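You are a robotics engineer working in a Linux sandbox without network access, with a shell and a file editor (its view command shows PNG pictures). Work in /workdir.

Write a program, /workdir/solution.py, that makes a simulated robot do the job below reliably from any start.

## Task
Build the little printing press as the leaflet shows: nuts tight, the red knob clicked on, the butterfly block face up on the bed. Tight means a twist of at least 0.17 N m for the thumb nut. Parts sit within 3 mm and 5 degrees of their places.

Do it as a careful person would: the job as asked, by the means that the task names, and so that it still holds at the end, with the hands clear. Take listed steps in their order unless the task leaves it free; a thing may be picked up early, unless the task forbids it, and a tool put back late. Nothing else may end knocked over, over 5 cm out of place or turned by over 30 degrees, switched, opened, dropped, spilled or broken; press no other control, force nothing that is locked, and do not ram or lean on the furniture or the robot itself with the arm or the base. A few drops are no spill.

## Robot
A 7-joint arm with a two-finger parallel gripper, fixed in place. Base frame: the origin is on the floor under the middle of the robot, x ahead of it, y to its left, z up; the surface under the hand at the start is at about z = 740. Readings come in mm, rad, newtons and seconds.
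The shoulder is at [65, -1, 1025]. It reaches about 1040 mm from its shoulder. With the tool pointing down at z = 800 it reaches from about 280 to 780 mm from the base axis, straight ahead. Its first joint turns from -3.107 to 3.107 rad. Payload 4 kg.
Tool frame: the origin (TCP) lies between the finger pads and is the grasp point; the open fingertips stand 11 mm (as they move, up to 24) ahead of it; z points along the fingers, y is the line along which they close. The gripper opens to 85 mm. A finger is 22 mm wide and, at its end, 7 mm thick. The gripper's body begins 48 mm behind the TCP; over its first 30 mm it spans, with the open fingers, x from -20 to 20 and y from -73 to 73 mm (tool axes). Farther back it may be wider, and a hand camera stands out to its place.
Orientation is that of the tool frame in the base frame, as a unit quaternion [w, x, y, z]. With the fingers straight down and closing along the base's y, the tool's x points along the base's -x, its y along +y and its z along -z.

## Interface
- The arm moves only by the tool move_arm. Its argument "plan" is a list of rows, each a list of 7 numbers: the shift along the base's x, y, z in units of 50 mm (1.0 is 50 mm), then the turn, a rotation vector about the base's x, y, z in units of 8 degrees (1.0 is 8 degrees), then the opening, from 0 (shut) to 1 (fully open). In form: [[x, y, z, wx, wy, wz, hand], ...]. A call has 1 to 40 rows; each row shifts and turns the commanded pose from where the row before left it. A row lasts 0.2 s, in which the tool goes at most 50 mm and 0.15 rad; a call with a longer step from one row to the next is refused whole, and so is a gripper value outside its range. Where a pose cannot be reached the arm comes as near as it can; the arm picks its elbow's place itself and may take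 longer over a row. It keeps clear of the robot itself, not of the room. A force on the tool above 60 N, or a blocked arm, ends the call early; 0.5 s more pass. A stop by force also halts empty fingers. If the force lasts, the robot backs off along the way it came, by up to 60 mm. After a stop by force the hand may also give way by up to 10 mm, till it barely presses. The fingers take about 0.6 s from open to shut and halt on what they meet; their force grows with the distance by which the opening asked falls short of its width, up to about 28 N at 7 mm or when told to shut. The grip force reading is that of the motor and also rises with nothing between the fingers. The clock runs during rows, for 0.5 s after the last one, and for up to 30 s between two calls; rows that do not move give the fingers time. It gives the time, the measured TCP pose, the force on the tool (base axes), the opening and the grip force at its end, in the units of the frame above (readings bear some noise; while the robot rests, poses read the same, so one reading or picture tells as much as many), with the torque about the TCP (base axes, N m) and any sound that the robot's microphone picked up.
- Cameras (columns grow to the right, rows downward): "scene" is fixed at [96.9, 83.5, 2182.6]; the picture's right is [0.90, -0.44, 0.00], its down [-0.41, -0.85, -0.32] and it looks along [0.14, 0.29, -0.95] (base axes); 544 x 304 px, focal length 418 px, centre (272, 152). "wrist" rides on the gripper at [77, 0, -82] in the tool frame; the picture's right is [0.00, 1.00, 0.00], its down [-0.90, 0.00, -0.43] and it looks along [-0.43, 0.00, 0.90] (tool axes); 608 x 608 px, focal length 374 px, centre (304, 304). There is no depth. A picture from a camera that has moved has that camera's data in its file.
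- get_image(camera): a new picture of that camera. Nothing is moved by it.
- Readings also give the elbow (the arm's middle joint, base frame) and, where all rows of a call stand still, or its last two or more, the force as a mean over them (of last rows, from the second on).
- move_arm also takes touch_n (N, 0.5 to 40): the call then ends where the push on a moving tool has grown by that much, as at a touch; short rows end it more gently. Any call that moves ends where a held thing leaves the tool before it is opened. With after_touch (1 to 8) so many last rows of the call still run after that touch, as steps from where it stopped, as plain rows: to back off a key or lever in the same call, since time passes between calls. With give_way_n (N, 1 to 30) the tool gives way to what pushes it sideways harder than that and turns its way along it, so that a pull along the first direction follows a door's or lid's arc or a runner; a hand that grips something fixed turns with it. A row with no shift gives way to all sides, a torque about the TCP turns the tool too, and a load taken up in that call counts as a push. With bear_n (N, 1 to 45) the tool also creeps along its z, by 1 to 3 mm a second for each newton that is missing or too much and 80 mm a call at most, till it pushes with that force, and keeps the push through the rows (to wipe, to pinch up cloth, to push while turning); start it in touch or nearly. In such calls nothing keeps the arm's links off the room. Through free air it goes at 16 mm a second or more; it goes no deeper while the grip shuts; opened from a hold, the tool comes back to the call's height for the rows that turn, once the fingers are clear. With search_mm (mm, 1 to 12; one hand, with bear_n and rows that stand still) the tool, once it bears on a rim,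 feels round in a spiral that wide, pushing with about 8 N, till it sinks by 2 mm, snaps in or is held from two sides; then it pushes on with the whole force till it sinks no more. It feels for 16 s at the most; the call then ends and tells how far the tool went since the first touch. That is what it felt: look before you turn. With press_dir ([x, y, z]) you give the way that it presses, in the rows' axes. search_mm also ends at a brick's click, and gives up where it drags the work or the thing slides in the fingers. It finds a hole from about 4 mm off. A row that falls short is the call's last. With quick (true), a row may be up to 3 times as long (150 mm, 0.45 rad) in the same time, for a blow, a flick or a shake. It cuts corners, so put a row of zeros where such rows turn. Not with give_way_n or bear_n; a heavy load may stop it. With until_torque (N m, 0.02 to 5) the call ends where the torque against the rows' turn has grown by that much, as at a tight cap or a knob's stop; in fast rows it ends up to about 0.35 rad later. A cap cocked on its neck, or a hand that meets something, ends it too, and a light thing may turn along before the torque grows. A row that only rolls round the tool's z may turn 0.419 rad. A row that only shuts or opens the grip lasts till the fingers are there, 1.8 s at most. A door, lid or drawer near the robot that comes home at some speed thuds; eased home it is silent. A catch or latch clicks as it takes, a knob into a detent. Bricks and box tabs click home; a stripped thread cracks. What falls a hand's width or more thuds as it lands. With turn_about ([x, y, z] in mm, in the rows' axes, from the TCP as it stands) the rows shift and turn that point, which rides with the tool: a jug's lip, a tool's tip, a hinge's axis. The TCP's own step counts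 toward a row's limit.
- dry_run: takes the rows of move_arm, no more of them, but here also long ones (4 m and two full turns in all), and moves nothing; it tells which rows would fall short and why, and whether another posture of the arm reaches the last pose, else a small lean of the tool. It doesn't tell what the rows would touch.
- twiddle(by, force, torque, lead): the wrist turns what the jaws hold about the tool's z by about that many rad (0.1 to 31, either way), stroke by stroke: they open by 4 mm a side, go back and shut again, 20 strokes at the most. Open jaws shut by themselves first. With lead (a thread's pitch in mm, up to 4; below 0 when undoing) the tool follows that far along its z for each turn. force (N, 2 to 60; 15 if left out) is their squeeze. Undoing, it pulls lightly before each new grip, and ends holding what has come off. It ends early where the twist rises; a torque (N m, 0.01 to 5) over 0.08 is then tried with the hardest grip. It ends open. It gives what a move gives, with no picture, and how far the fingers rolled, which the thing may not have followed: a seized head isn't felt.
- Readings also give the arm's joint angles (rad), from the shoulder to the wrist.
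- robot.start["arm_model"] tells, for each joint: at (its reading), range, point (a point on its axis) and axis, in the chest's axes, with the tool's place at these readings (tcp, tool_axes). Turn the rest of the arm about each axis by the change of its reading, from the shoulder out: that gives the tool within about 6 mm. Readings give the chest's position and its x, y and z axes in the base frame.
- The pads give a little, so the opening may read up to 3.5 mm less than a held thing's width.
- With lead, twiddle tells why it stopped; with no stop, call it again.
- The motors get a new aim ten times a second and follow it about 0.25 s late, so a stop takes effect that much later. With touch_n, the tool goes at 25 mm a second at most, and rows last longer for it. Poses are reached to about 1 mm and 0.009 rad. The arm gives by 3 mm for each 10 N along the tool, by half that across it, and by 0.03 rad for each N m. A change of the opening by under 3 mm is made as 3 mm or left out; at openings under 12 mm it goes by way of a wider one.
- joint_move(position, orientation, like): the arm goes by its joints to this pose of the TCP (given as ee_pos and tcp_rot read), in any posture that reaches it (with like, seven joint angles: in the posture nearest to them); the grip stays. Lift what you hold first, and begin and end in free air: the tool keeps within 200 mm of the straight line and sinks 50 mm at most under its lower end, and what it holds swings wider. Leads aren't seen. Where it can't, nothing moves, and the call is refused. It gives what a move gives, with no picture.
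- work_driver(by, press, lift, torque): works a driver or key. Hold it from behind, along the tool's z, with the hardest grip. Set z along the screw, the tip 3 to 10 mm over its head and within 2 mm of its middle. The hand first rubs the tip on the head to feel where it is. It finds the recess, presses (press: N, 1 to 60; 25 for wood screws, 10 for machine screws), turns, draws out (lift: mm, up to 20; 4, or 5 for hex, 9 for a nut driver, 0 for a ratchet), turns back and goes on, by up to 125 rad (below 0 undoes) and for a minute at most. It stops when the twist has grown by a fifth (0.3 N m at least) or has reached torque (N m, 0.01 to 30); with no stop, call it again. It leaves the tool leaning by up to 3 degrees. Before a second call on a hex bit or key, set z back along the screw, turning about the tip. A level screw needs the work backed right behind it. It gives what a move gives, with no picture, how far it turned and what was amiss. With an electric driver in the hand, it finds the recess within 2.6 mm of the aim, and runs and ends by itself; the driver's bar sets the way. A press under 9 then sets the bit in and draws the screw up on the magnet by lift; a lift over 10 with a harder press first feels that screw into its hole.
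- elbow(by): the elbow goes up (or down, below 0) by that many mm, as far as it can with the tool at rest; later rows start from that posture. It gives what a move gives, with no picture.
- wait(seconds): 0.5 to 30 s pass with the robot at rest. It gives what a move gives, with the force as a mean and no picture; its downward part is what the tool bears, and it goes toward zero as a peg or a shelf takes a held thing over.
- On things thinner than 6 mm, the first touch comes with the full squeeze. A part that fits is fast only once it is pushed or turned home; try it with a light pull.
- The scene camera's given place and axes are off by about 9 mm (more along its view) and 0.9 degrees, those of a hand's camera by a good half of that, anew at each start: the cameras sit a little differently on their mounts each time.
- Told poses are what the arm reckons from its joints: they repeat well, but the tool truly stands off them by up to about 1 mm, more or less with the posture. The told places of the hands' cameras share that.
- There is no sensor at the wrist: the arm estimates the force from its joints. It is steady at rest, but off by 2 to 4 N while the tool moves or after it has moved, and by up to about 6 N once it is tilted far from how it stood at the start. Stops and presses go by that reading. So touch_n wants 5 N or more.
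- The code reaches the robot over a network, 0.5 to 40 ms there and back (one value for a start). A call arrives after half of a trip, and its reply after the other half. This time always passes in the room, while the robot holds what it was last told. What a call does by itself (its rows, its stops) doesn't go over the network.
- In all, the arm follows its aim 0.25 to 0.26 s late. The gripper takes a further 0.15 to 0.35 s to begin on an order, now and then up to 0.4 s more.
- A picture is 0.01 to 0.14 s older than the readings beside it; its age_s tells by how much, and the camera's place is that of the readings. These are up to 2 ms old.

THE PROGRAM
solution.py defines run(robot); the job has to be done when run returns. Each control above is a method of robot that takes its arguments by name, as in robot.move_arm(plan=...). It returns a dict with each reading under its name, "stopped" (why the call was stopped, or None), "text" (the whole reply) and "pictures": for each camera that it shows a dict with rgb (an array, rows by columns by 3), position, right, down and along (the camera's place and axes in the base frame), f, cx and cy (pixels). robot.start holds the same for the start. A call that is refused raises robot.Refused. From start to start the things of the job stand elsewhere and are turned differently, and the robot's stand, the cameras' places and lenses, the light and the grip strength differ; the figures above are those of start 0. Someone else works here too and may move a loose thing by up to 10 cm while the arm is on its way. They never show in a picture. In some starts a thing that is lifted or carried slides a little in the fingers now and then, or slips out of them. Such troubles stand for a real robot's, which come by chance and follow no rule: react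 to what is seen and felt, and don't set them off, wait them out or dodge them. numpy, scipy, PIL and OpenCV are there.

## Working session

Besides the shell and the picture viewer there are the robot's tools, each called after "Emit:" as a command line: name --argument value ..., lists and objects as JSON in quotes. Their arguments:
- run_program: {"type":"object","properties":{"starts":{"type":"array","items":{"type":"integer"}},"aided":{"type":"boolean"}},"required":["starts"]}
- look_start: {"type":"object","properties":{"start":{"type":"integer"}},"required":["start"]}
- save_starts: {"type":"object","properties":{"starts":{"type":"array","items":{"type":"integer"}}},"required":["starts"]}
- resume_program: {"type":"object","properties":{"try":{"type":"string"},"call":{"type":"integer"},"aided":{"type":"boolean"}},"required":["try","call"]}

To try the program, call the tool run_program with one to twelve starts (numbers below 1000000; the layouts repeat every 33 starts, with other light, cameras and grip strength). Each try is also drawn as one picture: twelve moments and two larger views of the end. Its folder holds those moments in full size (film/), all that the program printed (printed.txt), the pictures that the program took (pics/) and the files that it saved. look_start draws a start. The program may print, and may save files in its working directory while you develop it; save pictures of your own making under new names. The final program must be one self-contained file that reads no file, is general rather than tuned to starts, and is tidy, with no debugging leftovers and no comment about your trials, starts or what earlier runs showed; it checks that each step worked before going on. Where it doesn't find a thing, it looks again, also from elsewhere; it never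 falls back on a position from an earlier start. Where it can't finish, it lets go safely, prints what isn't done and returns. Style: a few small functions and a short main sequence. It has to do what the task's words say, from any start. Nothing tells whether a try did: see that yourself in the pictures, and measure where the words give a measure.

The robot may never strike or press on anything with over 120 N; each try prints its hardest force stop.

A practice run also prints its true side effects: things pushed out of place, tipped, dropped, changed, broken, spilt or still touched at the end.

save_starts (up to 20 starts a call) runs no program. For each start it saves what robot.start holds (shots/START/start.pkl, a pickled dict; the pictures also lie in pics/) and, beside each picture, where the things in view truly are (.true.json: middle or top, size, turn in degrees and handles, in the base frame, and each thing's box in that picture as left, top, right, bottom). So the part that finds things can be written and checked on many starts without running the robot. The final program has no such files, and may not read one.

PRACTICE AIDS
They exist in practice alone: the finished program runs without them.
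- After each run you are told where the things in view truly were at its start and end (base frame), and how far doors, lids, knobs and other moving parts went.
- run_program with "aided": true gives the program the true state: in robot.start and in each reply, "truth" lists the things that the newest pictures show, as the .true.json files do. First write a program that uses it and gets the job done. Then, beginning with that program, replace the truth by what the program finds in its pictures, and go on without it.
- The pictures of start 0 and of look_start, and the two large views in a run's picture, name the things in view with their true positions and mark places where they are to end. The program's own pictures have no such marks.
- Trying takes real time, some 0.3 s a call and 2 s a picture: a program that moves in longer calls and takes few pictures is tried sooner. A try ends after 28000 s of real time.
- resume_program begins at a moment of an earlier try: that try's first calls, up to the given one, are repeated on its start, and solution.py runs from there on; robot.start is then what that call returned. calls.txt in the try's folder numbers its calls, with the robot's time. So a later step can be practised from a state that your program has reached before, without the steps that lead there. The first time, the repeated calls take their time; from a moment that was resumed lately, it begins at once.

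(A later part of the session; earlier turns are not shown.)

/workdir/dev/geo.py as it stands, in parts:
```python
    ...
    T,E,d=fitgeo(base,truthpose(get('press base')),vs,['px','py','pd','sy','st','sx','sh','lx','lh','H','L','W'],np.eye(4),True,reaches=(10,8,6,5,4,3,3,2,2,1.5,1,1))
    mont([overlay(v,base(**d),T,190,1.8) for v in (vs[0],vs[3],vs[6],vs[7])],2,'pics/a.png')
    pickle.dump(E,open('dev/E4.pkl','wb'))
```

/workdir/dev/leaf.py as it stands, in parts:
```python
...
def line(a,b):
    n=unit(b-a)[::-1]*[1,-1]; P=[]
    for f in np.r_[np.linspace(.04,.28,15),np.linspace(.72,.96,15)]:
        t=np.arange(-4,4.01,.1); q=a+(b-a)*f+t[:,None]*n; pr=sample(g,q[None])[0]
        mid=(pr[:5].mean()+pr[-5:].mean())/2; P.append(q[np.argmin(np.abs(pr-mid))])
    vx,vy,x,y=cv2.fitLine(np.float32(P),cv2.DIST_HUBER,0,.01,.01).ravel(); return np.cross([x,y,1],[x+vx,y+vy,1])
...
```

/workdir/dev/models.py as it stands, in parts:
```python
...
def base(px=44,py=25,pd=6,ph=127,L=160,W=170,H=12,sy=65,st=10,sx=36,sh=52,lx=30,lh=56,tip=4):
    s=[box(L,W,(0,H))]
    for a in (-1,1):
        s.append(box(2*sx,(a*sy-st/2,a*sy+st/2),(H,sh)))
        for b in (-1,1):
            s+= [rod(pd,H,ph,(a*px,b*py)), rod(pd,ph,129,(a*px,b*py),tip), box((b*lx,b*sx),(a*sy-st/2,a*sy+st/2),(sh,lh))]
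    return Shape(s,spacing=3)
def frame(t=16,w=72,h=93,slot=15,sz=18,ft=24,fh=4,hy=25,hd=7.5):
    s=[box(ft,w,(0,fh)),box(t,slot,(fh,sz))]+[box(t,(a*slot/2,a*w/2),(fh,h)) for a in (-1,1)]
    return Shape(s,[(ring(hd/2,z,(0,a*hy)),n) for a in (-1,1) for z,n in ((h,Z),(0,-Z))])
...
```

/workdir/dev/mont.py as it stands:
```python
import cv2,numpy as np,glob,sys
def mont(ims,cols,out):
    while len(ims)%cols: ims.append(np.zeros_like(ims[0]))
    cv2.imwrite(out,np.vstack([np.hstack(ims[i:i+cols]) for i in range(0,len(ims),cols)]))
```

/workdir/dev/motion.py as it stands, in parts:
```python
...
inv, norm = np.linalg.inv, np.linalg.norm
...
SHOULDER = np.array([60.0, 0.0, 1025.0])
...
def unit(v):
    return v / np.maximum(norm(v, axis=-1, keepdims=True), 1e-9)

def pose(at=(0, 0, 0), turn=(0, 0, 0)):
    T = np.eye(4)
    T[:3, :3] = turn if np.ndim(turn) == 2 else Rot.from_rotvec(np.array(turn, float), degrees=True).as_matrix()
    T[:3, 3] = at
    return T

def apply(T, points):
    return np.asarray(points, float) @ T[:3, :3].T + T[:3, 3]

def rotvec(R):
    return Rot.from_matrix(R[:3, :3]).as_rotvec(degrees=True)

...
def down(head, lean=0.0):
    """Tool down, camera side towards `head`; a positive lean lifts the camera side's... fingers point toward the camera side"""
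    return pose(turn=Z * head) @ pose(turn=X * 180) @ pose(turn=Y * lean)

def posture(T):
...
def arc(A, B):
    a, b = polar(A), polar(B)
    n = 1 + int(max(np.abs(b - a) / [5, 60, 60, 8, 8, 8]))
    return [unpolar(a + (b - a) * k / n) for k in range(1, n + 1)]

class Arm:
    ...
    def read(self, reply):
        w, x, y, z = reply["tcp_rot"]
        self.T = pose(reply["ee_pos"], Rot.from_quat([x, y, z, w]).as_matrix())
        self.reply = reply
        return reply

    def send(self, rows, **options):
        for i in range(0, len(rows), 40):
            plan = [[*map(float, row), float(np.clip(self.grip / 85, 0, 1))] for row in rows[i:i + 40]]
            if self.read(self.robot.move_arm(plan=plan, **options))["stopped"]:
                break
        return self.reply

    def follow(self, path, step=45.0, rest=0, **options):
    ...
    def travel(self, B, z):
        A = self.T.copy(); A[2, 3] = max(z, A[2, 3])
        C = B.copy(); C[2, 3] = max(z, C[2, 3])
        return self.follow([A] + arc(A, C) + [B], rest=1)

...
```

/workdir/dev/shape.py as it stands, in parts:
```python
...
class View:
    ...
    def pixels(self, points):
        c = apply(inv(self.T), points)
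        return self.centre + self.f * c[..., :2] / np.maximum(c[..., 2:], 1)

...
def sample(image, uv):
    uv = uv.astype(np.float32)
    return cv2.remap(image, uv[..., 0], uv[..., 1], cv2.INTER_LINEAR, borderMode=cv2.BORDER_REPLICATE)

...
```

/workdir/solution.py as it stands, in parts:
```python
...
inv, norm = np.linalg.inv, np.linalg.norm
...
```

Emit:
run_program --starts '[4]'

```text
start 4: the program ran to its end; ended at 95 s after 70 calls; force stops 0; side effects: none; picture: runs/010_start4/film.png
truly, at the start (base frame, mm): press base middle [390.0, 375.0, 813.0], turned -45.0 degrees; side frame middle [248.0, 569.0, 795.0], turned -129.0 degrees; bearing block middle [267.0, 630.0, 760.0], turned -150.0 degrees; bridge bar middle [234.0, 694.0, 754.0], turned -15.0 degrees; side frame middle [580.0, 247.0, 795.0], turned 77.0 degrees; bearing block middle [485.0, 57.0, 760.0], turned 51.0 degrees; bridge bar middle [507.0, 179.0, 754.0], turned -128.0 degrees; drive roller middle [454.0, 149.0, 774.0], turned -135.0 degrees; top roller middle [125.0, 478.0, 774.0], turned -135.0 degrees; press bed middle [231.0, 407.0, 753.0], turned -43.0 degrees; butterfly printing block middle [443.0, 247.0, 754.0], turned -51.0 degrees; thumb nut middle [29.0, 617.0, 746.0], turned -3.0 degrees; thumb nut middle [361.0, 614.0, 746.0], turned -128.0 degrees; thumb nut middle [621.0, 88.0, 755.0], turned 105.0 degrees; thumb nut middle [401.0, 117.0, 755.0], turned -175.0 degrees; drive knob middle [552.0, 53.0, 781.0], turned -135.0 degrees
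truly, at the end (base frame, mm): press base middle [390.0, 375.0, 813.0], turned -45.0 degrees; side frame middle [248.0, 569.0, 795.0], turned -129.0 degrees; bearing block middle [267.0, 630.0, 760.0], turned -150.0 degrees; bridge bar middle [234.0, 694.0, 754.0], turned -15.0 degrees; side frame middle [580.0, 247.0, 795.0], turned 77.0 degrees; bearing block middle [485.0, 57.0, 760.0], turned 51.0 degrees; bridge bar middle [507.0, 179.0, 754.0], turned -128.0 degrees; drive roller middle [455.0, 149.0, 774.0], turned -135.0 degrees; top roller middle [125.0, 478.0, 774.0], turned -135.0 degrees; press bed middle [231.0, 407.0, 753.0], turned -43.0 degrees; butterfly printing block middle [443.0, 247.0, 754.0], turned -51.0 degrees; thumb nut middle [29.0, 617.0, 746.0], turned -3.0 degrees; thumb nut middle [361.0, 614.0, 746.0], turned -128.0 degrees; thumb nut middle [401.0, 117.0, 755.0], turned -175.0 degrees; press board middle [368.0, 354.0, 753.0], turned -45.0 degrees
85 85.3 [330.6, 230.3, 759.8] [-0.3, -1.7, 1.6] stopped in row 23: the force on the tool changed by as much as was asked; the commanded pose now lies on the row's line, as far along as the tool got [330.7, 230.4, 759.8] [-0.3, -1.6, 1.5]
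72 72.4 [329.6, 229.8, 764.7] [0.6, -0.1, 2.1] stopped in row 17: the force on the tool changed by as much as was asked; the commanded pose now lies on the row's line, as far along as the tool got [329.8, 229.8, 764.8] [0.6, -0.3, 1.7]
58 58.3 [329.8, 230.2, 768.3] [-1.2, -0.8, 0.8] stopped in row 14: the force on the tool changed by as much as was asked; the commanded pose now lies on the row's line, as far along as the tool got [329.9, 230.2, 768.3] [-0.9, -1.0, 0.5]
44 44.3 [330.2, 230.6, 771.0] [-0.3, -1.6, 0.6] stopped in row 12: the force on the tool changed by as much as was asked; the commanded pose now lies on the row's line, as far along as the tool got [330.3, 230.6, 771.0] [-0.1, -2.0, 0.4]
30 29.9 [329.8, 229.9, 772.6] [-0.5, 0.9, 0.9] stopped in row 10: the force on the tool changed by as much as was asked; the commanded pose now lies on the row's line, as far along as the tool got [329.8, 229.8, 772.6] [-0.5, 0.7, 0.7]
22 22.0 [330.4, 230.2, 773.1] [-0.4, -0.5, 1.0] stopped in row 9: the force on the tool changed by as much as was asked; the commanded pose now lies on the row's line, as far along as the tool got [330.4, 230.1, 773.1] [-0.6, -0.7, 0.9]
14 14.4 [330.8, 229.8, 773.3] [0.1, -0.4, 1.9] stopped in row 8: the force on the tool changed by as much as was asked; the commanded pose now lies on the row's line, as far along as the tool got [330.8, 229.8, 773.3] [0.3, -0.5, 1.7]
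0 0.0 [329.9, 229.4, 773.0] [0.6, 0.0, 1.2] stopped in row 8: the force on the tool changed by as much as was asked; the commanded pose now lies on the row's line, as far along as the tool got [329.9, 229.4, 773.0] [0.5, -0.1, 1.0]
[329.8, 229.6, 1000.6] [ 406.8  229.9 1082.6]
[329.8, 229.6, 1000.6] [ 406.8  229.9 1082.7]
[329.8, 229.6, 1000.6] [ 406.8  229.9 1082.6]
[329.8, 229.6, 1000.6] [ 406.8  229.9 1082.6]
it found no way there; nothing moved
it found no way there; nothing moved
it found no way there; nothing moved
it found no way there; nothing moved
```

```bash
cd /workdir; cat dev/motion.py > solution.py; cat >> solution.py <<'E'
import pickle,time
def run(robot):
    a=Arm(robot); log=[]
    s=robot.start['pictures']['scene']
    c=s['position']+s['along']*400
    z=unit((c-SHOULDER)*[1,1,0]); z=unit(z-s['along']*(z@s['along']))
    for k,x in enumerate((np.cross(z,s['along']),-s['along'])):
        P=pose(c+z*90,np.array([x,np.cross(z,x),z]).T)
        print(np.round(posture(P)))
        r=a.follow(arc(a.T,P),rest=3); print(r['stopped'],np.round(a.T[:3,3]-P[:3,3]))
        for g in (85,23):
            a.grip=g; a.send([np.zeros(6)]*6)
            log.append(('s',g,robot.get_image(camera='scene')['pictures']['scene'],a.T.copy()))
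    pickle.dump(log,open('log.pkl','wb'))
E
```

```text
(no output)
```

Emit:
run_program --starts '[3]'

```text
start 3: the program ran to its end; ended at 34 s after 11 calls; force stops 0; side effects: none; picture: runs/011_start3/film.png
truly, at the start (base frame, mm): press base middle [374.0, 85.0, 813.0], turned -88.0 degrees; side frame middle [510.0, 286.0, 795.0], turned -90.0 degrees; bearing block middle [315.0, 341.0, 760.0], turned 164.0 degrees; bridge bar middle [604.0, 483.0, 753.0], turned -132.0 degrees; side frame middle [604.0, -89.0, 795.0], turned -10.0 degrees; bearing block middle [449.0, -60.0, 760.0], turned 87.0 degrees; bridge bar middle [517.0, -64.0, 754.0], turned -77.0 degrees; drive roller middle [377.0, -116.0, 774.0], turned 179.0 degrees; top roller middle [376.0, 350.0, 774.0], turned 179.0 degrees; press bed middle [401.0, 225.0, 753.0], turned -88.0 degrees; butterfly printing block middle [318.0, -189.0, 754.0], turned 12.0 degrees; thumb nut middle [363.0, 510.0, 746.0], turned -70.0 degrees; thumb nut middle [607.0, 355.0, 755.0], turned -107.0 degrees; thumb nut middle [450.0, -172.0, 755.0], turned 67.0 degrees; thumb nut middle [587.0, -174.0, 755.0], turned 130.0 degrees; drive knob middle [377.0, -253.0, 781.0], turned 180.0 degrees
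truly, at the end (base frame, mm): press base middle [374.0, 85.0, 813.0], turned -88.0 degrees; side frame middle [510.0, 286.0, 795.0], turned -90.0 degrees; bearing block middle [315.0, 341.0, 760.0], turned 164.0 degrees; bridge bar middle [604.0, 483.0, 753.0], turned -132.0 degrees; side frame middle [604.0, -89.0, 795.0], turned -10.0 degrees; bridge bar middle [517.0, -64.0, 754.0], turned -77.0 degrees; drive roller middle [377.0, -116.0, 774.0], turned 179.0 degrees; top roller middle [376.0, 350.0, 774.0], turned 179.0 degrees; press bed middle [401.0, 225.0, 753.0], turned -88.0 degrees; butterfly printing block middle [318.0, -189.0, 754.0], turned 12.0 degrees; thumb nut middle [363.0, 510.0, 746.0], turned -70.0 degrees; thumb nut middle [607.0, 355.0, 755.0], turned -107.0 degrees; thumb nut middle [450.0, -172.0, 755.0], turned 67.0 degrees; thumb nut middle [587.0, -174.0, 755.0], turned 130.0 degrees; drive knob middle [377.0, -253.0, 781.0], turned 180.0 degrees
[410.  12. -97.  29. 164.]
None [ 0.  0. -1.]
[410.  12. 173.  29. 164.]
None [-0.  0. -1.]
```

```bash
cd /workdir; cat > dev/v2.py <<'E'
from geo import *
log=pickle.load(open('runs/011_start3/log.pkl','rb'))
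ims=[]
for i,(n,g,pic,T) in enumerate(log):
    v=View(pic); s=2.2
    zz,uu=np.meshgrid(np.arange(-260,50,1/s),np.arange(-115,115,1/s))
    P=np.stack([uu,0*uu,zz],-1) if i<2 else np.stack([0*uu,uu,zz],-1)
    im=sample(v.rgb[:,:,::-1],v.pixels(apply(T,P))); im=(255*(im/255.)**0.6).astype(np.uint8)
    for z in range(-250,50,25): cv2.line(im,(int((z+260)*s),0),(int((z+260)*s),im.shape[0]),(0,0,255),1); cv2.putText(im,str(z),(int((z+260)*s)+2,12),0,.4,(0,0,255))
    for u in range(-100,101,20): cv2.line(im,(0,int((u+115)*s)),(im.shape[1],int((u+115)*s)),(255,0,0),1); cv2.putText(im,str(u),(2,int((u+115)*s)-2),0,.4,(255,0,0))
    ims.append(im)
mont(ims,2,'pics/a.png')
E
python3 dev/v2.py
```

```text
(no output)
```

View /workdir/pics/a.png

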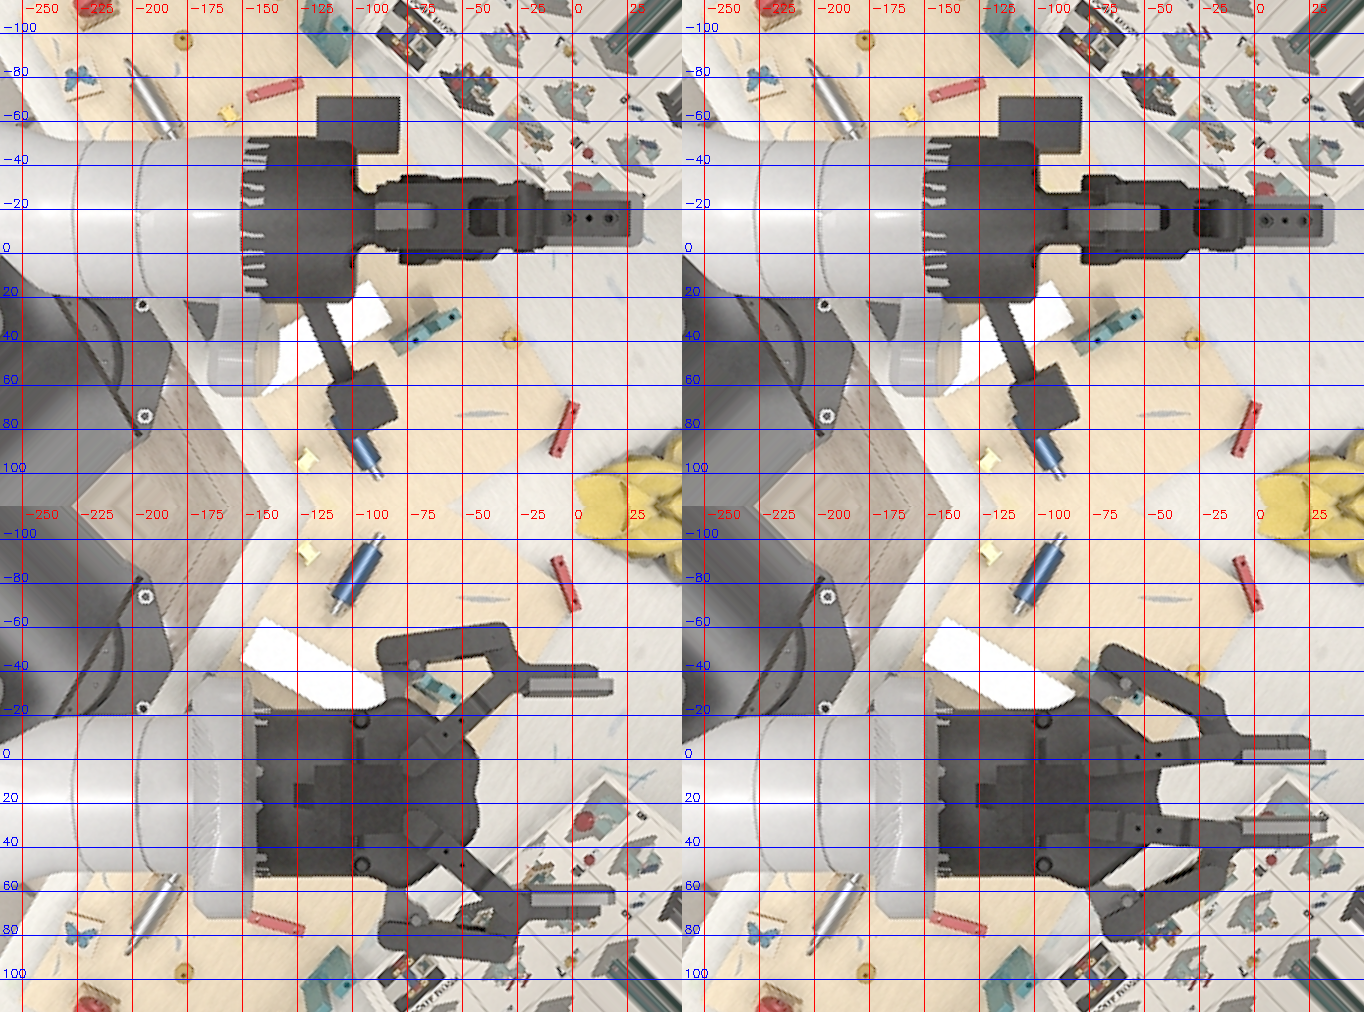

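```bash
cd /workdir
cat dev/motion.py > solution.py; cat >> solution.py <<'E'
def run(robot):
    a=Arm(robot)
    P=pose((400,300,920))@down(-45)
    a.travel(P,950)
    def show(tag):
        e=a.T[:3,3]-P[:3,3]; w=rotvec(a.T@inv(P))
        a.read(robot.wait(seconds=0.5))
        print(tag,*np.round(e,1),'|',*np.round(w,1),'| then',*np.round(a.T[:3,3]-P[:3,3],1),'F',*a.reply['contact_force'])
    show('arrive')
    for k in range(3):
        a.follow([P]); show('corr')
    for d in ([0,0,-5],[0,0,-5],[0,0,-20],[0,0,30],[.3,0,0],[.3,0,0],[-.3,0,0],[0,.3,0],[0,-.6,0],[0,0,-5],[0,0,1],[0,0,-5]):
        a.send([np.r_[d,0,0,0]/50]); P=pose(d)@P; show(d)
    for k in range(2):
        d=np.array([0,0,-10]); a.send([np.r_[d,0,0,0]/500]*10,touch_n=6); P=pose(d)@P; show('touch')
    a.send([np.zeros(6)]); show('zero')
    a.grip=30; a.send([np.zeros(6)]); show('grip')
E
```

```text
(no output)
```

Emit:
run_program --starts '[37]'

```text
start 37: the program ran to its end; ended at 45 s after 40 calls; force stops 0; side effects: none; picture: runs/012_start37/film.png
truly, at the start (base frame, mm): press base middle [390.0, 375.0, 813.0], turned -45.0 degrees; side frame middle [248.0, 569.0, 795.0], turned -129.0 degrees; bearing block middle [267.0, 630.0, 760.0], turned -150.0 degrees; bridge bar middle [234.0, 694.0, 754.0], turned -15.0 degrees; side frame middle [580.0, 247.0, 795.0], turned 77.0 degrees; bearing block middle [485.0, 57.0, 760.0], turned 51.0 degrees; bridge bar middle [507.0, 179.0, 754.0], turned -128.0 degrees; drive roller middle [454.0, 149.0, 774.0], turned -135.0 degrees; top roller middle [125.0, 478.0, 774.0], turned -135.0 degrees; press bed middle [231.0, 407.0, 753.0], turned -43.0 degrees; butterfly printing block middle [443.0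, 247.0, 754.0], turned -51.0 degrees; thumb nut middle [29.0, 617.0, 746.0], turned -3.0 degrees; thumb nut middle [361.0, 614.0, 746.0], turned -128.0 degrees; thumb nut middle [621.0, 88.0, 755.0], turned 105.0 degrees; thumb nut middle [401.0, 117.0, 755.0], turned -175.0 degrees; drive knob middle [552.0, 53.0, 781.0], turned -135.0 degrees
truly, at the end (base frame, mm): press base middle [390.0, 375.0, 813.0], turned -45.0 degrees; side frame middle [248.0, 569.0, 795.0], turned -129.0 degrees; bearing block middle [267.0, 630.0, 760.0], turned -150.0 degrees; bridge bar middle [234.0, 694.0, 754.0], turned -15.0 degrees; side frame middle [580.0, 247.0, 795.0], turned 77.0 degrees; bearing block middle [485.0, 57.0, 760.0], turned 51.0 degrees; bridge bar middle [507.0, 179.0, 754.0], turned -128.0 degrees; drive roller middle [454.0, 149.0, 774.0], turned -135.0 degrees; top roller middle [125.0, 478.0, 774.0], turned -135.0 degrees; press bed middle [231.0, 407.0, 753.0], turned -43.0 degrees; butterfly printing block middle [443.0, 247.0, 754.0], turned -51.0 degrees; thumb nut middle [29.0, 617.0, 746.0], turned -3.0 degrees; thumb nut middle [361.0, 614.0, 746.0], turned -128.0 degrees; thumb nut middle [621.0, 88.0, 755.0], turned 105.0 degrees; thumb nut middle [401.0, 117.0, 755.0], turned -175.0 degrees; drive knob middle [552.0, 53.0, 781.0], turned -135.0 degrees
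arrive -0.5 -0.2 -0.7 | 0.1 -0.0 -0.3 | then -0.4 -0.2 -0.5 F -1.3 0.4 -2.0
corr 0.1 0.5 -0.7 | 0.1 -0.0 0.2 | then 0.1 0.5 -0.7 F 0.6 1.8 -0.9
corr -0.5 -0.2 0.5 | -0.3 0.1 -0.3 | then -0.3 -0.1 0.5 F 1.4 1.0 -1.0
corr -0.1 0.0 -0.5 | 0.1 0.1 0.2 | then 0.0 0.1 -0.5 F 1.0 2.2 -0.8
[0, 0, -5] 0.0 0.4 -0.5 | 0.1 0.1 0.2 | then 0.1 0.3 -0.2 F 0.7 0.8 -0.5
[0, 0, -5] -0.3 0.1 -0.4 | 0.0 0.1 0.2 | then -0.1 0.3 0.0 F 0.8 1.3 1.5
[0, 0, -20] 0.2 -0.1 -0.5 | 0.0 -0.0 0.2 | then 0.2 -0.1 0.0 F 0.9 3.9 -1.0
[0, 0, 30] 0.4 0.0 -0.1 | 0.2 -0.1 0.2 | then 0.3 -0.1 -0.5 F 0.1 0.9 -1.0
[0.3, 0, 0] 0.1 -0.1 -0.5 | 0.1 0.1 0.2 | then 0.0 -0.1 -0.4 F 0.1 0.9 -1.0
[0.3, 0, 0] -0.2 -0.1 -0.5 | 0.1 0.1 0.2 | then -0.2 -0.1 -0.4 F 0.1 0.9 -1.0
[-0.3, 0, 0] 0.1 -0.1 -0.5 | 0.1 0.1 0.2 | then 0.0 -0.1 -0.5 F 0.1 0.9 -0.9
[0, 0.3, 0] 0.0 -0.4 -0.5 | 0.1 0.1 0.2 | then 0.1 -0.4 -0.4 F 0.1 0.9 -0.9
[0, -0.6, 0] 0.0 0.2 -0.5 | 0.1 0.1 0.2 | then 0.1 0.2 -0.4 F 0.1 0.9 -1.0
[0, 0, -5] 0.0 0.5 0.2 | 0.1 -0.0 0.2 | then 0.0 0.6 0.3 F 1.4 -0.1 0.9
[0, 0, 1] 0.2 0.5 0.3 | 0.1 0.1 0.2 | then 0.2 0.5 0.2 F 1.7 -0.7 0.6
[0, 0, -5] -0.1 0.2 -0.2 | 0.1 0.1 0.2 | then 0.0 0.3 -0.4 F 1.4 -0.5 -1.4
touch 0.4 0.3 -0.5 | 0.1 0.1 0.2 | then 0.4 0.4 -0.3 F 0.3 1.8 -0.4
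touch 0.4 0.2 -0.4 | 0.1 0.1 0.2 | then 0.3 0.3 -0.3 F -0.8 2.9 -0.7
zero 0.3 0.3 -0.2 | 0.1 0.1 0.2 | then 0.3 0.2 -0.3 F -0.9 2.8 -0.7
grip 0.3 0.3 -0.3 | 0.1 0.1 0.2 | then 0.3 0.2 -0.3 F -0.9 2.8 -0.6
```

```bash
cd /workdir; mkdir -p src
cat > src/10_geometry.py <<'E'
"""Builds the little printing press: finds each part with the hand camera, fits its model, and puts it in place."""
from functools import lru_cache
from itertools import product

import cv2
import numpy as np
from numpy.linalg import inv, norm
from scipy.spatial import ConvexHull
from scipy.spatial.transform import Rotation

# ---------------------------------------------------------------- geometry (mm, degrees, 4 x 4 poses)

X, Y, Z = np.eye(3)


def unit(v):
    return v / np.maximum(norm(v, axis=-1, keepdims=True), 1e-9)


def pose(at=(0, 0, 0), turn=(0, 0, 0)):
    """A pose from a place and a rotation vector or a rotation matrix."""
    T = np.eye(4)
    T[:3, :3] = turn if np.ndim(turn) == 2 else cv2.Rodrigues(np.radians(np.array(turn, float)))[0]
    T[:3, 3] = at
    return T


def axes(at, y, z):
    return pose(at, np.array([np.cross(y, z), y, z]).T)


def apply(T, points):
    return np.asarray(points, float) @ T[:3, :3].T + T[:3, 3]


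def rotvec(T):
    return Rotation.from_matrix(T[:3, :3]).as_rotvec(degrees=True)


def offset(A, B):
    """The shift and the turn that take pose A to pose B."""
    return np.r_[B[:3, 3] - A[:3, 3], rotvec(B @ inv(A))]


def nudge(T, step):
    return pose(T[:3, 3] + step[:3], pose(turn=step[3:])[:3, :3] @ T[:3, :3])


def heading(v):
    return np.degrees(np.arctan2(v[1], v[0]))


def angle(a, b):
    return np.degrees(np.arctan2(norm(np.cross(a, b)), a @ b))


def swing(a, b):
    """The shortest turn that takes direction a to direction b."""
    return unit(np.cross(a, b) + 1e-7 * np.cross(a, (1, 2, 0))) * angle(a, b)


def box(x, y, z):
    """Corners of a box; each side is a (from, to) pair or a centred length."""
    return np.array(list(product(*[s if np.ndim(s) else (-s / 2, s / 2) for s in (x, y, z)])), float)


def ring(diameter, z, at=(0, 0), sides=32):
    a = np.arange(sides) * 2 * np.pi / sides
    return np.c_[at[0] + diameter / 2 * np.cos(a), at[1] + diameter / 2 * np.sin(a), np.full(sides, z)]


def rod(diameter, z0, z1, at=(0, 0), sides=32):
    return np.r_[ring(diameter, z0, at, sides), ring(diameter, z1, at, sides)]


def shaft(diameter, x0, x1):
    return rod(diameter, x0, x1)[:, ::-1]


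class Shape:
    """A union of convex solids with closed lines drawn on them, and points along all its edges."""

    def __init__(self, solids, lines=(), spacing=2.0):
        self.solids, self.corners, self.planes = solids, np.concatenate(solids), []
        edges = [(a, b, n, n, 0) for line, n in lines for a, b in zip(line, np.roll(line, 1, 0))]
        for corners in solids:
            hull = ConvexHull(corners)
            self.planes.append(np.unique(hull.equations.round(5) + 0.0, axis=0))
            for i, (face, others) in enumerate(zip(hull.simplices, hull.neighbors)):
                for k, j in enumerate(others):
                    m, n = hull.equations[[i, j], :3]
                    if i < j and m @ n < 0.9999:
                        edges.append((corners[face[k - 1]], corners[face[k - 2]], m, n, 1))
        rows = []
        for a, b, m, n, solid in edges:
            count = int(np.ceil(norm(b - a) / spacing))
            rows += [np.r_[a + (b - a) * (k + 0.5) / count, (b - a) / count, m, n, solid] for k in range(count)]
        points, steps, left, right, solid = np.split(np.array(rows), (3, 6, 9, 12), axis=1)
        drawn, corner = solid[:, 0] == 0, (left * right).sum(1) < 0.8
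        filled = np.array([self.distance(points + 0.2 * unit(d)) < 0 for d in (left + right, left - right, right - left)])
        keep = drawn | ~filled.any(0) | (corner & (filled.sum(0) == 2) & ~filled[0])
        self.points, self.steps, self.left, self.right = points[keep], steps[keep], left[keep], right[keep]
        self.sharp = (drawn | corner)[keep]
        self.probes = np.r_[self.corners, points[np.unique((points / 3).round(), axis=0, return_index=True)[1]]]
        self.low, self.high = self.corners.min(0), self.corners.max(0)

    def distance(self, points):
        return np.min([(points @ p[:, :3].T + p[:, 3]).max(1) for p in self.planes], axis=0)

    def hides(self, points, eye):
        hidden = np.zeros(len(points), bool)
        for p in self.planes:
            slope = (eye - points) @ p[:, :3].T + 1e-9
            t = -(points @ p[:, :3].T + p[:, 3] + 0.15) / slope
            hidden |= np.where(slope < 0, t, 0).max(1, initial=0) < np.where(slope > 0, t, 1).min(1, initial=1)
        return hidden

    def edges(self, eye):
        """Which edge points show from the eye."""
        a, b = (((eye - self.points) * n).sum(1) > 0 for n in (self.left, self.right))
        index = np.flatnonzero((a != b) | (self.sharp & a & b))
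        return index[~self.hides(self.points[index], eye)]


def clearance(shape, T, obstacles, enough=12.0):
    """The least gap between a shape and some (shape, pose) obstacles, counted up to `enough`."""
    gap = enough
    for other, U in obstacles:
        for a, b, M in ((shape, other, inv(U) @ T), (other, shape, inv(T) @ U)):
            points = apply(M, a.probes)
            points = points[((points > b.low - gap) & (points < b.high + gap)).all(1)]
            if len(points):
                gap = min(gap, b.distance(points).min())
    return gap


E
cat > src/20_parts.py <<'E'
# ---------------------------------------------------------------- the hand and the parts

SIDES = (-1, 1)
MOUNT = pose((77, 0, -81.8), Rotation.from_matrix([[0, -0.9028, -0.43], [1, 0, 0], [0, -0.43, 0.9028]]).as_matrix())


def fingertip(opening):
    """How far the fingertips stand ahead of the TCP."""
    return np.sqrt(57.15 ** 2 - (opening / 2 - 4.9) ** 2) - 32


@lru_cache(None)
def hand(opening):
    t, h = fingertip(opening), opening / 2
    finger = [box(22, (h, h + 7.5), (t - 38, t)), box(16, (h + 7, h + 13), (t - 45, t - 7)),
              box(28, (h, h + 13), (t - 52, t - 38)),
              np.r_[box(18, (h + 13, h + 31), (t - 58, t - 43)), box(18, (54, 70), (-96, -80))],
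              np.r_[box(39, (h + 1, h + 12), (t - 56, t - 50)), box(39, (8, 18), (-86, -78))]]
    body = [np.r_[box(34, 30, (-49, -48)), box(34, 86, (-105, -75))], rod(84, -320, -104, sides=8),
            box((-57, -30), 44, (-123, -83)), box((66, 99), 34, (-118, -84)), box((0, 80), 104, (-176, -147))]
    return Shape(finger + [solid * (1, -1, 1) for solid in finger] + body, spacing=3)


def grasp(point, closing, approach, width, depth):
    """The tool's pose with the fingertips `depth` past the point."""
    return axes(point + approach * (depth - fingertip(width)), closing, approach)


def leaning(towards, degrees):
    return np.sin(np.radians(degrees)) * towards - np.cos(np.radians(degrees)) * Z


def holes(diameter, height, places):
    return [(ring(diameter, s * height / 2, at), s * Z) for s in SIDES for at in places]


class Kind:
    """A kind of part. Its own z is up, as it sits in the press.

    grip: the width taken by the building grasps; grasps: those grasps in the part's frame;
    pinches: (point, closing axis, width) for shifting or righting it; rests: directions that may point up;
    turns: turns that leave it as it was; axis: the axis of a round part; entry: its way into its place.
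    """

    def __init__(self, name, shape, colour, grip, grasps, pinches, rests, turns=(), axis=None, entry=0):
        self.name, self.shape, self.colour, self.grip, self.axis, self.entry = name, shape, colour, grip, axis, entry
        self.grasps = [g @ pose(turn=Z * a) for g in grasps for a in (0, 180)]
        self.pinches, self.rests = pinches, rests
        self.turns = [np.eye(4)] + [pose(turn=t * 180) for t in turns]


WING = [(0, 1.5), (4, 6), (10, 11.5), (16, 13.7), (18.7, 13), (19.2, 10.5), (16, 4.5), (11, 0.3), (8.8, -0.8),
        (11.8, -3), (12.8, -6.5), (11.3, -10.5), (7, -12.5), (3, -11), (0.8, -7)]
BUTTERFLY = np.array([(x, y, 5) for x, y in WING] + [(-x, y, 5) for x, y in WING[:0:-1]])
POSTS = [(44.5 * a, 25 * b) for a in SIDES for b in SIDES]
O, ROUND = np.zeros(3), [pose(turn=Z * a)[:3, 0] for a in range(0, 180, 15)]

BOARD = Shape([box(780, 330, (-8.5, 0))], spacing=4)
BASE = Shape([box(160, 170, (0, 15))] + [rod(5.8, 15, 129, at, 16) for at in POSTS]
             + [box(72, (59.5 * s, 68.5 * s), (15, 56)) for s in SIDES]
             + [box((30.3 * a, 36 * a), (59.5 * s, 68.5 * s), (56, 61)) for a in SIDES for s in SIDES], spacing=2.5)
FRAME = Kind("side frame",
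             Shape([box(23.6, 71.6, (-46.5, -41.5)), box(13.7, 15, (-41.5, -27.7))]
                   + [box(13.7, (7.5 * s, 35.8 * s), (-41.5, 46.5)) for s in SIDES], holes(7.4, 93, [(0, -25), (0, 25)])),
             "teal", 72, [grasp(Z * 46.5, Y, -Z, 72, 18)],
             [(Z * z, Y, 72) for z in (0, 25)] + [(Y * y + Z * z, X, 14) for y in (-22, 22) for z in (0, 25)]
             + [(Z * 36, X, 14)], [Z, X, Y], [Z], entry=114)
DRIVE = Kind("drive roller", Shape([shaft(30, -35.5, 35.5), shaft(13.8, -54, -35.5), shaft(13.8, 35.5, 54),
                                    shaft(8.8, 54, 68.3)]),
             "steel", 30, [grasp(O, Y, -Z, 30, 4.5)], [(O, Y, 30)], [Z], axis=X, entry=82)
BED = Kind("bed", Shape([box(57.6, 179.6, 8)], spacing=3), "white", 58,
           [grasp(Y * 48.5 * s, X, leaning(-Y * s, 8), 58, 1.2) for s in SIDES], [(O, X, 58)], [Z], [X, Y, Z], entry=5)
ROLLER = Kind("top roller", Shape([shaft(29.6, -35.5, 35.5)] + [shaft(13.8, 35.5 * s, 54 * s) for s in SIDES]),
              "navy", 30, [grasp(O, Y, -Z, 30, 4.5)], [(O, Y, 30)], [Z], [Z], axis=X, entry=44)
BEARING = Kind("bearing block",
               Shape([box(12.8, 13.9, (-11, -0.7)), box(15.3, 13.9, (-0.7, 11))]
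                     + [box((7.65 * s, 10.4 * s), 21.7, (-0.7, 11)) for s in SIDES], spacing=1.2),
               "brass", 21, [grasp(Z * 11, X, -Z, 21, 9)], [(Z * 4, X, 21), (Z * 4, Y, 22)],
               [Z, -Z, X, Y], [Z], entry=22)
BAR = Kind("bridge bar", Shape([box(13.7, 71.8, 10)], holes(7.4, 10, [(0, -25), (0, 25)])), "red", 14,
           [grasp(O, X, -Z, 14, 3)], [(O, X, 14), (O, Y, 72), (O, Z, 10)], [Z, X], [X, Y, Z], entry=21)
NUT = Kind("thumb nut", Shape([rod(23, -6.5, 6.5)], holes(6.4, 13, [(0, 0)]), 1.5), "brass", 23,
           [grasp(O, d, -Z, 23, 3.5) for d in ROUND], [(O, d, 23) for d in ROUND] + [(O, Z, 13)], [Z, X], [X],
           axis=Z, entry=11)
KNOB = Kind("knob", Shape([shaft(43, -8, 8), shaft(20, -13.2, -8)], [(ring(10.6, -13.2)[:, ::-1], -X)]), "red", 44,
            [grasp(O, Y, leaning(-X, a), 44, 6) for a in (25, 15, 35)], [(O, Y, 44), (Z * 13, X, 16)], [Z, X, -X],
            axis=X, entry=14)
BLOCK = Kind("butterfly block", Shape([box(45.7, 45.7, 10)], [(BUTTERFLY, Z)]), "blue", 46,
             [grasp(Y * -4, X, -Z, 46, 3), grasp(Y * -4, X, leaning(Y, 8), 46, 1.8)], [(O, X, 46), (O, Y, 46)],
             [Z, -Z, X, Y, -Y])

# The leaflet's steps in their order: a kind and its place in the frame of the base.
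STEPS = ([(FRAME, (44.5 * s, 0, 61.5)) for s in SIDES]
         + [(DRIVE, (0, 0, 41)), (BED, (0, 0, 60)), (ROLLER, (0, 0, 79))]
         + [(BEARING, (44.5 * s, 0, 97)) for s in SIDES] + [(BAR, (44.5 * s, 0, 113)) for s in SIDES]
         + [(NUT, (*POSTS[i], 124.5)) for i in (0, 3, 1, 2)]
         + [(KNOB, (68, 0, 41)), (BLOCK, (0, -55, 69))])


E
cat > src/30_arm.py <<'E'
# ---------------------------------------------------------------- the arm

SHOULDER = np.array([60.0, 0.0, 1025.0])
UPPER_ARM, FOREARM, WRIST_TO_TCP = 420.8, 314.3, 309.5


def down(head, lean=0.0):
    """The tool pointing down with the camera's side towards `head`, the fingers leaning that way by `lean`."""
    return pose(turn=Z * head) @ pose(turn=X * 180) @ pose(turn=Y * lean)


def posture(T):
    """With the elbow up: the distance from shoulder to wrist, and the angles of the last three joints."""
    w = T[:3, 3] - WRIST_TO_TCP * T[:3, 2] - SHOULDER
    d, side = norm(w), unit(np.cross(Z, w))
    bend = np.arccos(np.clip((UPPER_ARM ** 2 + d ** 2 - FOREARM ** 2) / (2 * UPPER_ARM * d), -1, 1))
    forearm = unit(w - UPPER_ARM / d * (np.cos(bend) * w + np.sin(bend) * np.cross(w, side)))
    hinge = unit(np.cross(forearm, T[:3, 2]))
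    return d, angle(hinge, side), angle(forearm, T[:3, 2]), heading((-hinge @ T[:3, 1], hinge @ T[:3, 0]))


def reachable(T):
    span, twist, flex, roll = posture(T)
    return 275 < span < 718 and twist < 100 and 15 < flex < 110 and abs(roll) < 160


def polar(T):
    """Bearing, radius, height, tilt and roll: a straight line in these keeps the last joint off its stop."""
    bearing = heading(T[:3, 3] - SHOULDER)
    local = pose(turn=-Z * bearing) @ T
    tilt, roll = swing(-Z, local[:3, 2]), posture(T)[3]
    spin = heading((pose(turn=-tilt) @ local)[:3, 0])
    return np.r_[bearing, norm((T[:3, 3] - SHOULDER)[:2]), T[2, 3], tilt[:2], roll + (spin - roll + 180) % 360 - 180]


def arc(A, B):
    a, b = polar(A), polar(B)
    count = 1 + int(max(np.abs(b - a) / (4, 40, 40, 7, 7, 7)))
    return [pose((*SHOULDER[:2], 0), Z * c[0]) @ pose((c[1], 0, c[2]), (c[3], c[4], 0)) @ down(c[5])
            for c in np.linspace(a, b, count + 1)[1:]]


class Arm:
    """T is the tool's measured pose, aim the commanded one, from which the rows count."""

    def __init__(self, robot):
        self.robot, self.opening = robot, 85.0
        self.read(robot.start)
        self.aim = self.T

    def read(self, reply):
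        self.reply = reply
        self.T = pose(reply["ee_pos"], Rotation.from_quat(np.roll(reply["tcp_rot"], -1)).as_matrix())
        return reply

    def follow(self, path, step=45.0, rest=0, **options):
        """Moves through the poses; tells whether it got to the end."""
        rows = []
        for B in path:
            d = offset(self.aim, B)
            count = 1 + int(max(norm(d[:3]) / step, norm(d[3:]) / 8.4))
            rows += [d / count / (50, 50, 50, 8, 8, 8)] * count
            self.aim = B
        plan = [[*map(float, row), float(self.opening) / 85] for row in rows + [np.zeros(6)] * rest]
        for i in range(0, len(plan), 40):
            if self.read(self.robot.move_arm(plan=plan[i:i + 40], **options))["stopped"]:
                break
        lag = offset(self.aim, self.T)
        if self.reply["stopped"] or "bear_n" in options or norm(lag[:3]) > 4 or norm(lag[3:]) > 2:
            self.aim = self.T
        elif path and not options:
            self.aim = nudge(self.aim, lag / 4)
        return not self.reply["stopped"]

    def shift(self, by, **options):
        return self.follow([pose(by) @ self.aim], **options)

    def grip(self, opening):
        self.opening = min(opening, 85)
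        self.follow([], rest=3)
        return self.reply["opening"]


E
cat > src/40_fit.py <<'E'
# ---------------------------------------------------------------- fitting shapes to pictures


def sample(image, uv):
    uv = uv.astype(np.float32)
    return cv2.remap(image, uv[..., 0], uv[..., 1], cv2.INTER_LINEAR, borderMode=cv2.BORDER_REPLICATE)


class View:
    """A picture, with the camera's pose put right by `skew`, and the hand as far as it is in the way."""

    def __init__(self, picture, skew=np.eye(4), opening=None):
        self.rgb, self.f = picture["rgb"], picture["f"]
        self.centre = np.array([picture["cx"], picture["cy"]]) - 0.5
        turn = Rotation.from_matrix(np.array([picture[k] for k in ("right", "down", "along")]).T)
        self.told = pose(picture["position"], turn.as_matrix())
        self.T, self.tool = self.told @ skew, self.told @ inv(MOUNT)
        self.image = cv2.GaussianBlur(self.rgb.astype(np.float32), (0, 0), 0.7)
        self.free = np.zeros(self.rgb.shape[:2], np.uint8)
        self.free[4:-4, 4:-4] = 1
        self.covers = [] if opening is None else [(hand(round(opening)), self.tool)]

    def pixels(self, points):
        c = apply(inv(self.T), points)
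        return self.centre + self.f * c[..., :2] / np.maximum(c[..., 2:], 1)

    def ground(self, uv, z):
        """Where the rays through these pixels reach the height z."""
        ray = np.concatenate([(uv - self.centre) / self.f, np.ones_like(uv[..., :1])], -1) @ self.T[:3, :3].T
        return self.T[:3, 3] + ray * (z - self.T[2, 3]) / np.minimum(ray[..., 2:], -1e-3)

    def outline(self, shape, T, covers=()):
        """Which edge points of the shape show in this picture."""
        eye = self.T[:3, 3]
        index = shape.edges(apply(inv(T), eye))
        uv = self.pixels(apply(T, shape.points[index]))
        index = index[((uv > 5) & (uv < np.array(self.rgb.shape[1::-1]) - 6)).all(1)]
        for other, U in [*self.covers, *covers]:
            index = index[~other.hides(apply(inv(U) @ T, shape.points[index]), apply(inv(U), eye))]
        return index

    def match(self, points, steps, reach):
        """For edge points: their normals in the picture, the way to the real edge, its strength, their length."""
        uv = self.pixels(points)
        along = self.pixels(points + steps) - uv
        length, along = norm(along, axis=1), unit(along)
        normal = along[:, ::-1] * (1, -1)
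        t = np.arange(-np.ceil(2 * reach) - 1.5, np.ceil(2 * reach) + 2, 0.5)
        line = uv[:, None] + t[:, None] * normal[:, None]
        profile = sum(sample(self.image, line + k * along[:, None]) for k in (-1.5, 0, 1.5)) / 3
        g = norm(profile[:, 2:] - profile[:, :-2], axis=2) / (20 + profile.mean((1, 2)))[:, None]
        before, g, after, t = g[:, :-2], g[:, 1:-1], g[:, 2:], t[2:-2]
        strength = g ** 2 / (g ** 2 + 0.08 ** 2) * (g >= after) * (g > before)
        best = np.arange(len(g)), np.argmax(strength * g ** 0.25 * np.exp(-0.5 * (t / reach) ** 2), axis=1)
        fine = (before - after)[best] / np.minimum((before + after - 2 * g)[best], -1e-6)
        return normal, t[best[1]] + 0.25 * np.clip(fine, -1, 1), strength[best], np.minimum(length, 6)


def edge_equations(view, shape, T, index, reach):
    """How the picture's edges would move with the shape (6 columns) and with the camera on its mount (6 more)."""
    points = apply(T, shape.points[index])
    normal, gap, strength, length = view.match(points, shape.steps[index] @ T[:3, :3].T, reach)
    c = apply(inv(view.T), points)
    g = np.c_[normal, -(normal * c[:, :2]).sum(1) / c[:, 2]] * view.f / c[:, 2:]
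    w = g @ view.T[:3, :3].T
    return np.c_[w, np.radians(np.cross(points - T[:3, 3], w)), -g, -np.radians(np.cross(c, g)), gap, strength, length]


def fit(shape, T, views, spread, reaches=(5, 3, 2, 1.5, 1, 1), covers=(), frame=np.eye(4), prior=None, mount=False):
    """Moves the shape onto the pictures' edges; gives its pose and the share of its edges that were found.

    `spread` is how far it may be from `prior` along and about the frame's axes. With `mount` the views are put right too.
    """
    prior = T if prior is None else prior
    into = np.kron(np.eye(2), frame[:3, :3].T) / np.array(spread)[:, None]
    stiff = np.diag(np.r_[np.zeros(6), np.full(6, 1 if mount else 1e12)])
    stiff[:6, :6] = into.T @ into
    for n, reach in enumerate(reaches):
        if n % 2 == 0:
            shown = [view.outline(shape, T, covers) for view in views]
        rows = [edge_equations(v, shape, T, index, reach) for v, index in zip(views, shown) if len(index)]
        if not rows:
            return T, 0.0
        A, gap, strength, length = np.split(np.concatenate(rows), (12, 13, 14), axis=1)
        x, pull = np.zeros((12, 1)), stiff @ np.r_[offset(T, prior), np.zeros(6)][:, None]
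        for _ in range(4):
            w = strength * length / 4 / (1 + ((A @ x - gap) / (0.6 * reach)) ** 2)
            x = np.linalg.solve(A.T @ (A * w) + stiff, A.T @ (w * gap) + pull)
        T = nudge(T, x[:6, 0])
        for view in views if mount else ():
            view.T = view.T @ pose(x[6:9, 0], x[9:, 0])
    return T, float((strength * length * np.exp(-0.5 * (A @ x - gap) ** 2)).sum() / length.sum())


E
cat > dev/t_fit.py <<'E'
import sys,pickle,glob,time;sys.path.insert(0,'/workdir/dev')
from mont import *
t=time.time()
for f in sorted(glob.glob('/workdir/src/[1-4]*.py')): exec(open(f).read())
print('build',time.time()-t)
Tr,log=pickle.load(open('runs/009_start4/log.pkl','rb'))
vs=[View(l[1],opening=85) for l in log if l[0]=='press base']
for sub in (range(8),(0,2,4,6),(1,3,5,7),(0,3,5),(0,5,6,7)):
  for d in ((0,0,0),(4,-3,2)):
    V=[vs[i] for i in sub]
    for v in V:v.T=v.told
    t=time.time()
    T,q=fit(BASE,pose((390+d[0],375+d[1],748.5),Z*(-45+d[2])),V,(20,20,1,.3,.3,10),(14,10,8,6,4,3,2,2,1.5,1,1,1),mount=True)
    print(sub,np.round(offset(np.eye(4),T),2),round(q,2),np.round(offset(np.eye(4),inv(V[0].told)@V[0].T),2),round(time.time()-t,1))
E=inv(V[0].told)@V[0].T
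# butterfly print, rectified
v=[View(l[1],E) for l in log if l[0].startswith('butterfly')]
T,q=fit(Shape([box(45.7,45.7,10)]),pose((443,247,753.5),Z*-51),v,(5,5,.5,.3,.3,5))
g=np.stack(np.meshgrid(np.arange(-25,25,.08),np.arange(25,-25,-.08)),-1)
ims=[]
for vv in (v[0],v[2]):
    im=sample(vv.rgb[:,:,::-1],vv.pixels(apply(T,np.dstack([g,np.full(g.shape[:2],5)]))))
    cv2.polylines(im,[np.int32((BUTTERFLY[:,:2]*(1,-1)+25)/.08)],True,(0,255,0),1); ims.append(im)
mont(ims,2,'pics/a.png')
E
OMP_NUM_THREADS=1 python3 dev/t_fit.py
```

```text
build 0.5473082065582275
range(0, 8) [ 3.8934e+02  3.7537e+02  7.4871e+02 -2.0000e-02  7.0000e-02 -4.4960e+01] 0.8 [0.45 1.01 4.12 0.08 0.18 0.05] 0.6
range(0, 8) [ 3.8934e+02  3.7537e+02  7.4872e+02 -2.0000e-02  7.0000e-02 -4.4960e+01] 0.8 [0.44 1.02 4.11 0.08 0.18 0.05] 0.6
(0, 2, 4, 6) [ 3.8937e+02  3.7539e+02  7.4930e+02  3.0000e-02  1.2000e-01 -4.5260e+01] 0.8 [0.87 1.45 3.51 0.1  0.04 0.31] 0.3
(0, 2, 4, 6) [ 3.8937e+02  3.7539e+02  7.4930e+02  3.0000e-02  1.2000e-01 -4.5250e+01] 0.8 [0.85 1.45 3.51 0.1  0.05 0.31] 0.3
(1, 3, 5, 7) [ 3.8929e+02  3.7536e+02  7.4903e+02 -4.0000e-02  3.0000e-02 -4.4870e+01] 0.8 [ 0.14  1.05  3.83  0.06  0.25 -0.03] 0.3
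(1, 3, 5, 7) [ 3.8929e+02  3.7536e+02  7.4879e+02 -4.0000e-02  3.0000e-02 -4.4900e+01] 0.8 [ 0.2   0.96  4.07  0.06  0.23 -0.  ] 0.3
(0, 3, 5) [ 3.8929e+02  3.7538e+02  7.4854e+02 -1.0000e-02  7.0000e-02 -4.5240e+01] 0.84 [0.72 0.89 4.38 0.09 0.05 0.3 ] 0.2
(0, 3, 5) [ 3.8928e+02  3.7538e+02  7.4854e+02 -2.0000e-02  7.0000e-02 -4.4550e+01] 0.84 [ 0.03  0.9   4.38  0.09  0.34 -0.32] 0.2
(0, 5, 6, 7) [ 3.8941e+02  3.7552e+02  7.4905e+02 -3.0000e-02  1.3000e-01 -4.5150e+01] 0.78 [0.51 1.8  3.87 0.17 0.13 0.22] 0.3
(0, 5, 6, 7) [ 3.8941e+02  3.7552e+02  7.4904e+02 -3.0000e-02  1.3000e-01 -4.5150e+01] 0.78 [0.53 1.79 3.88 0.18 0.13 0.23] 0.4
```

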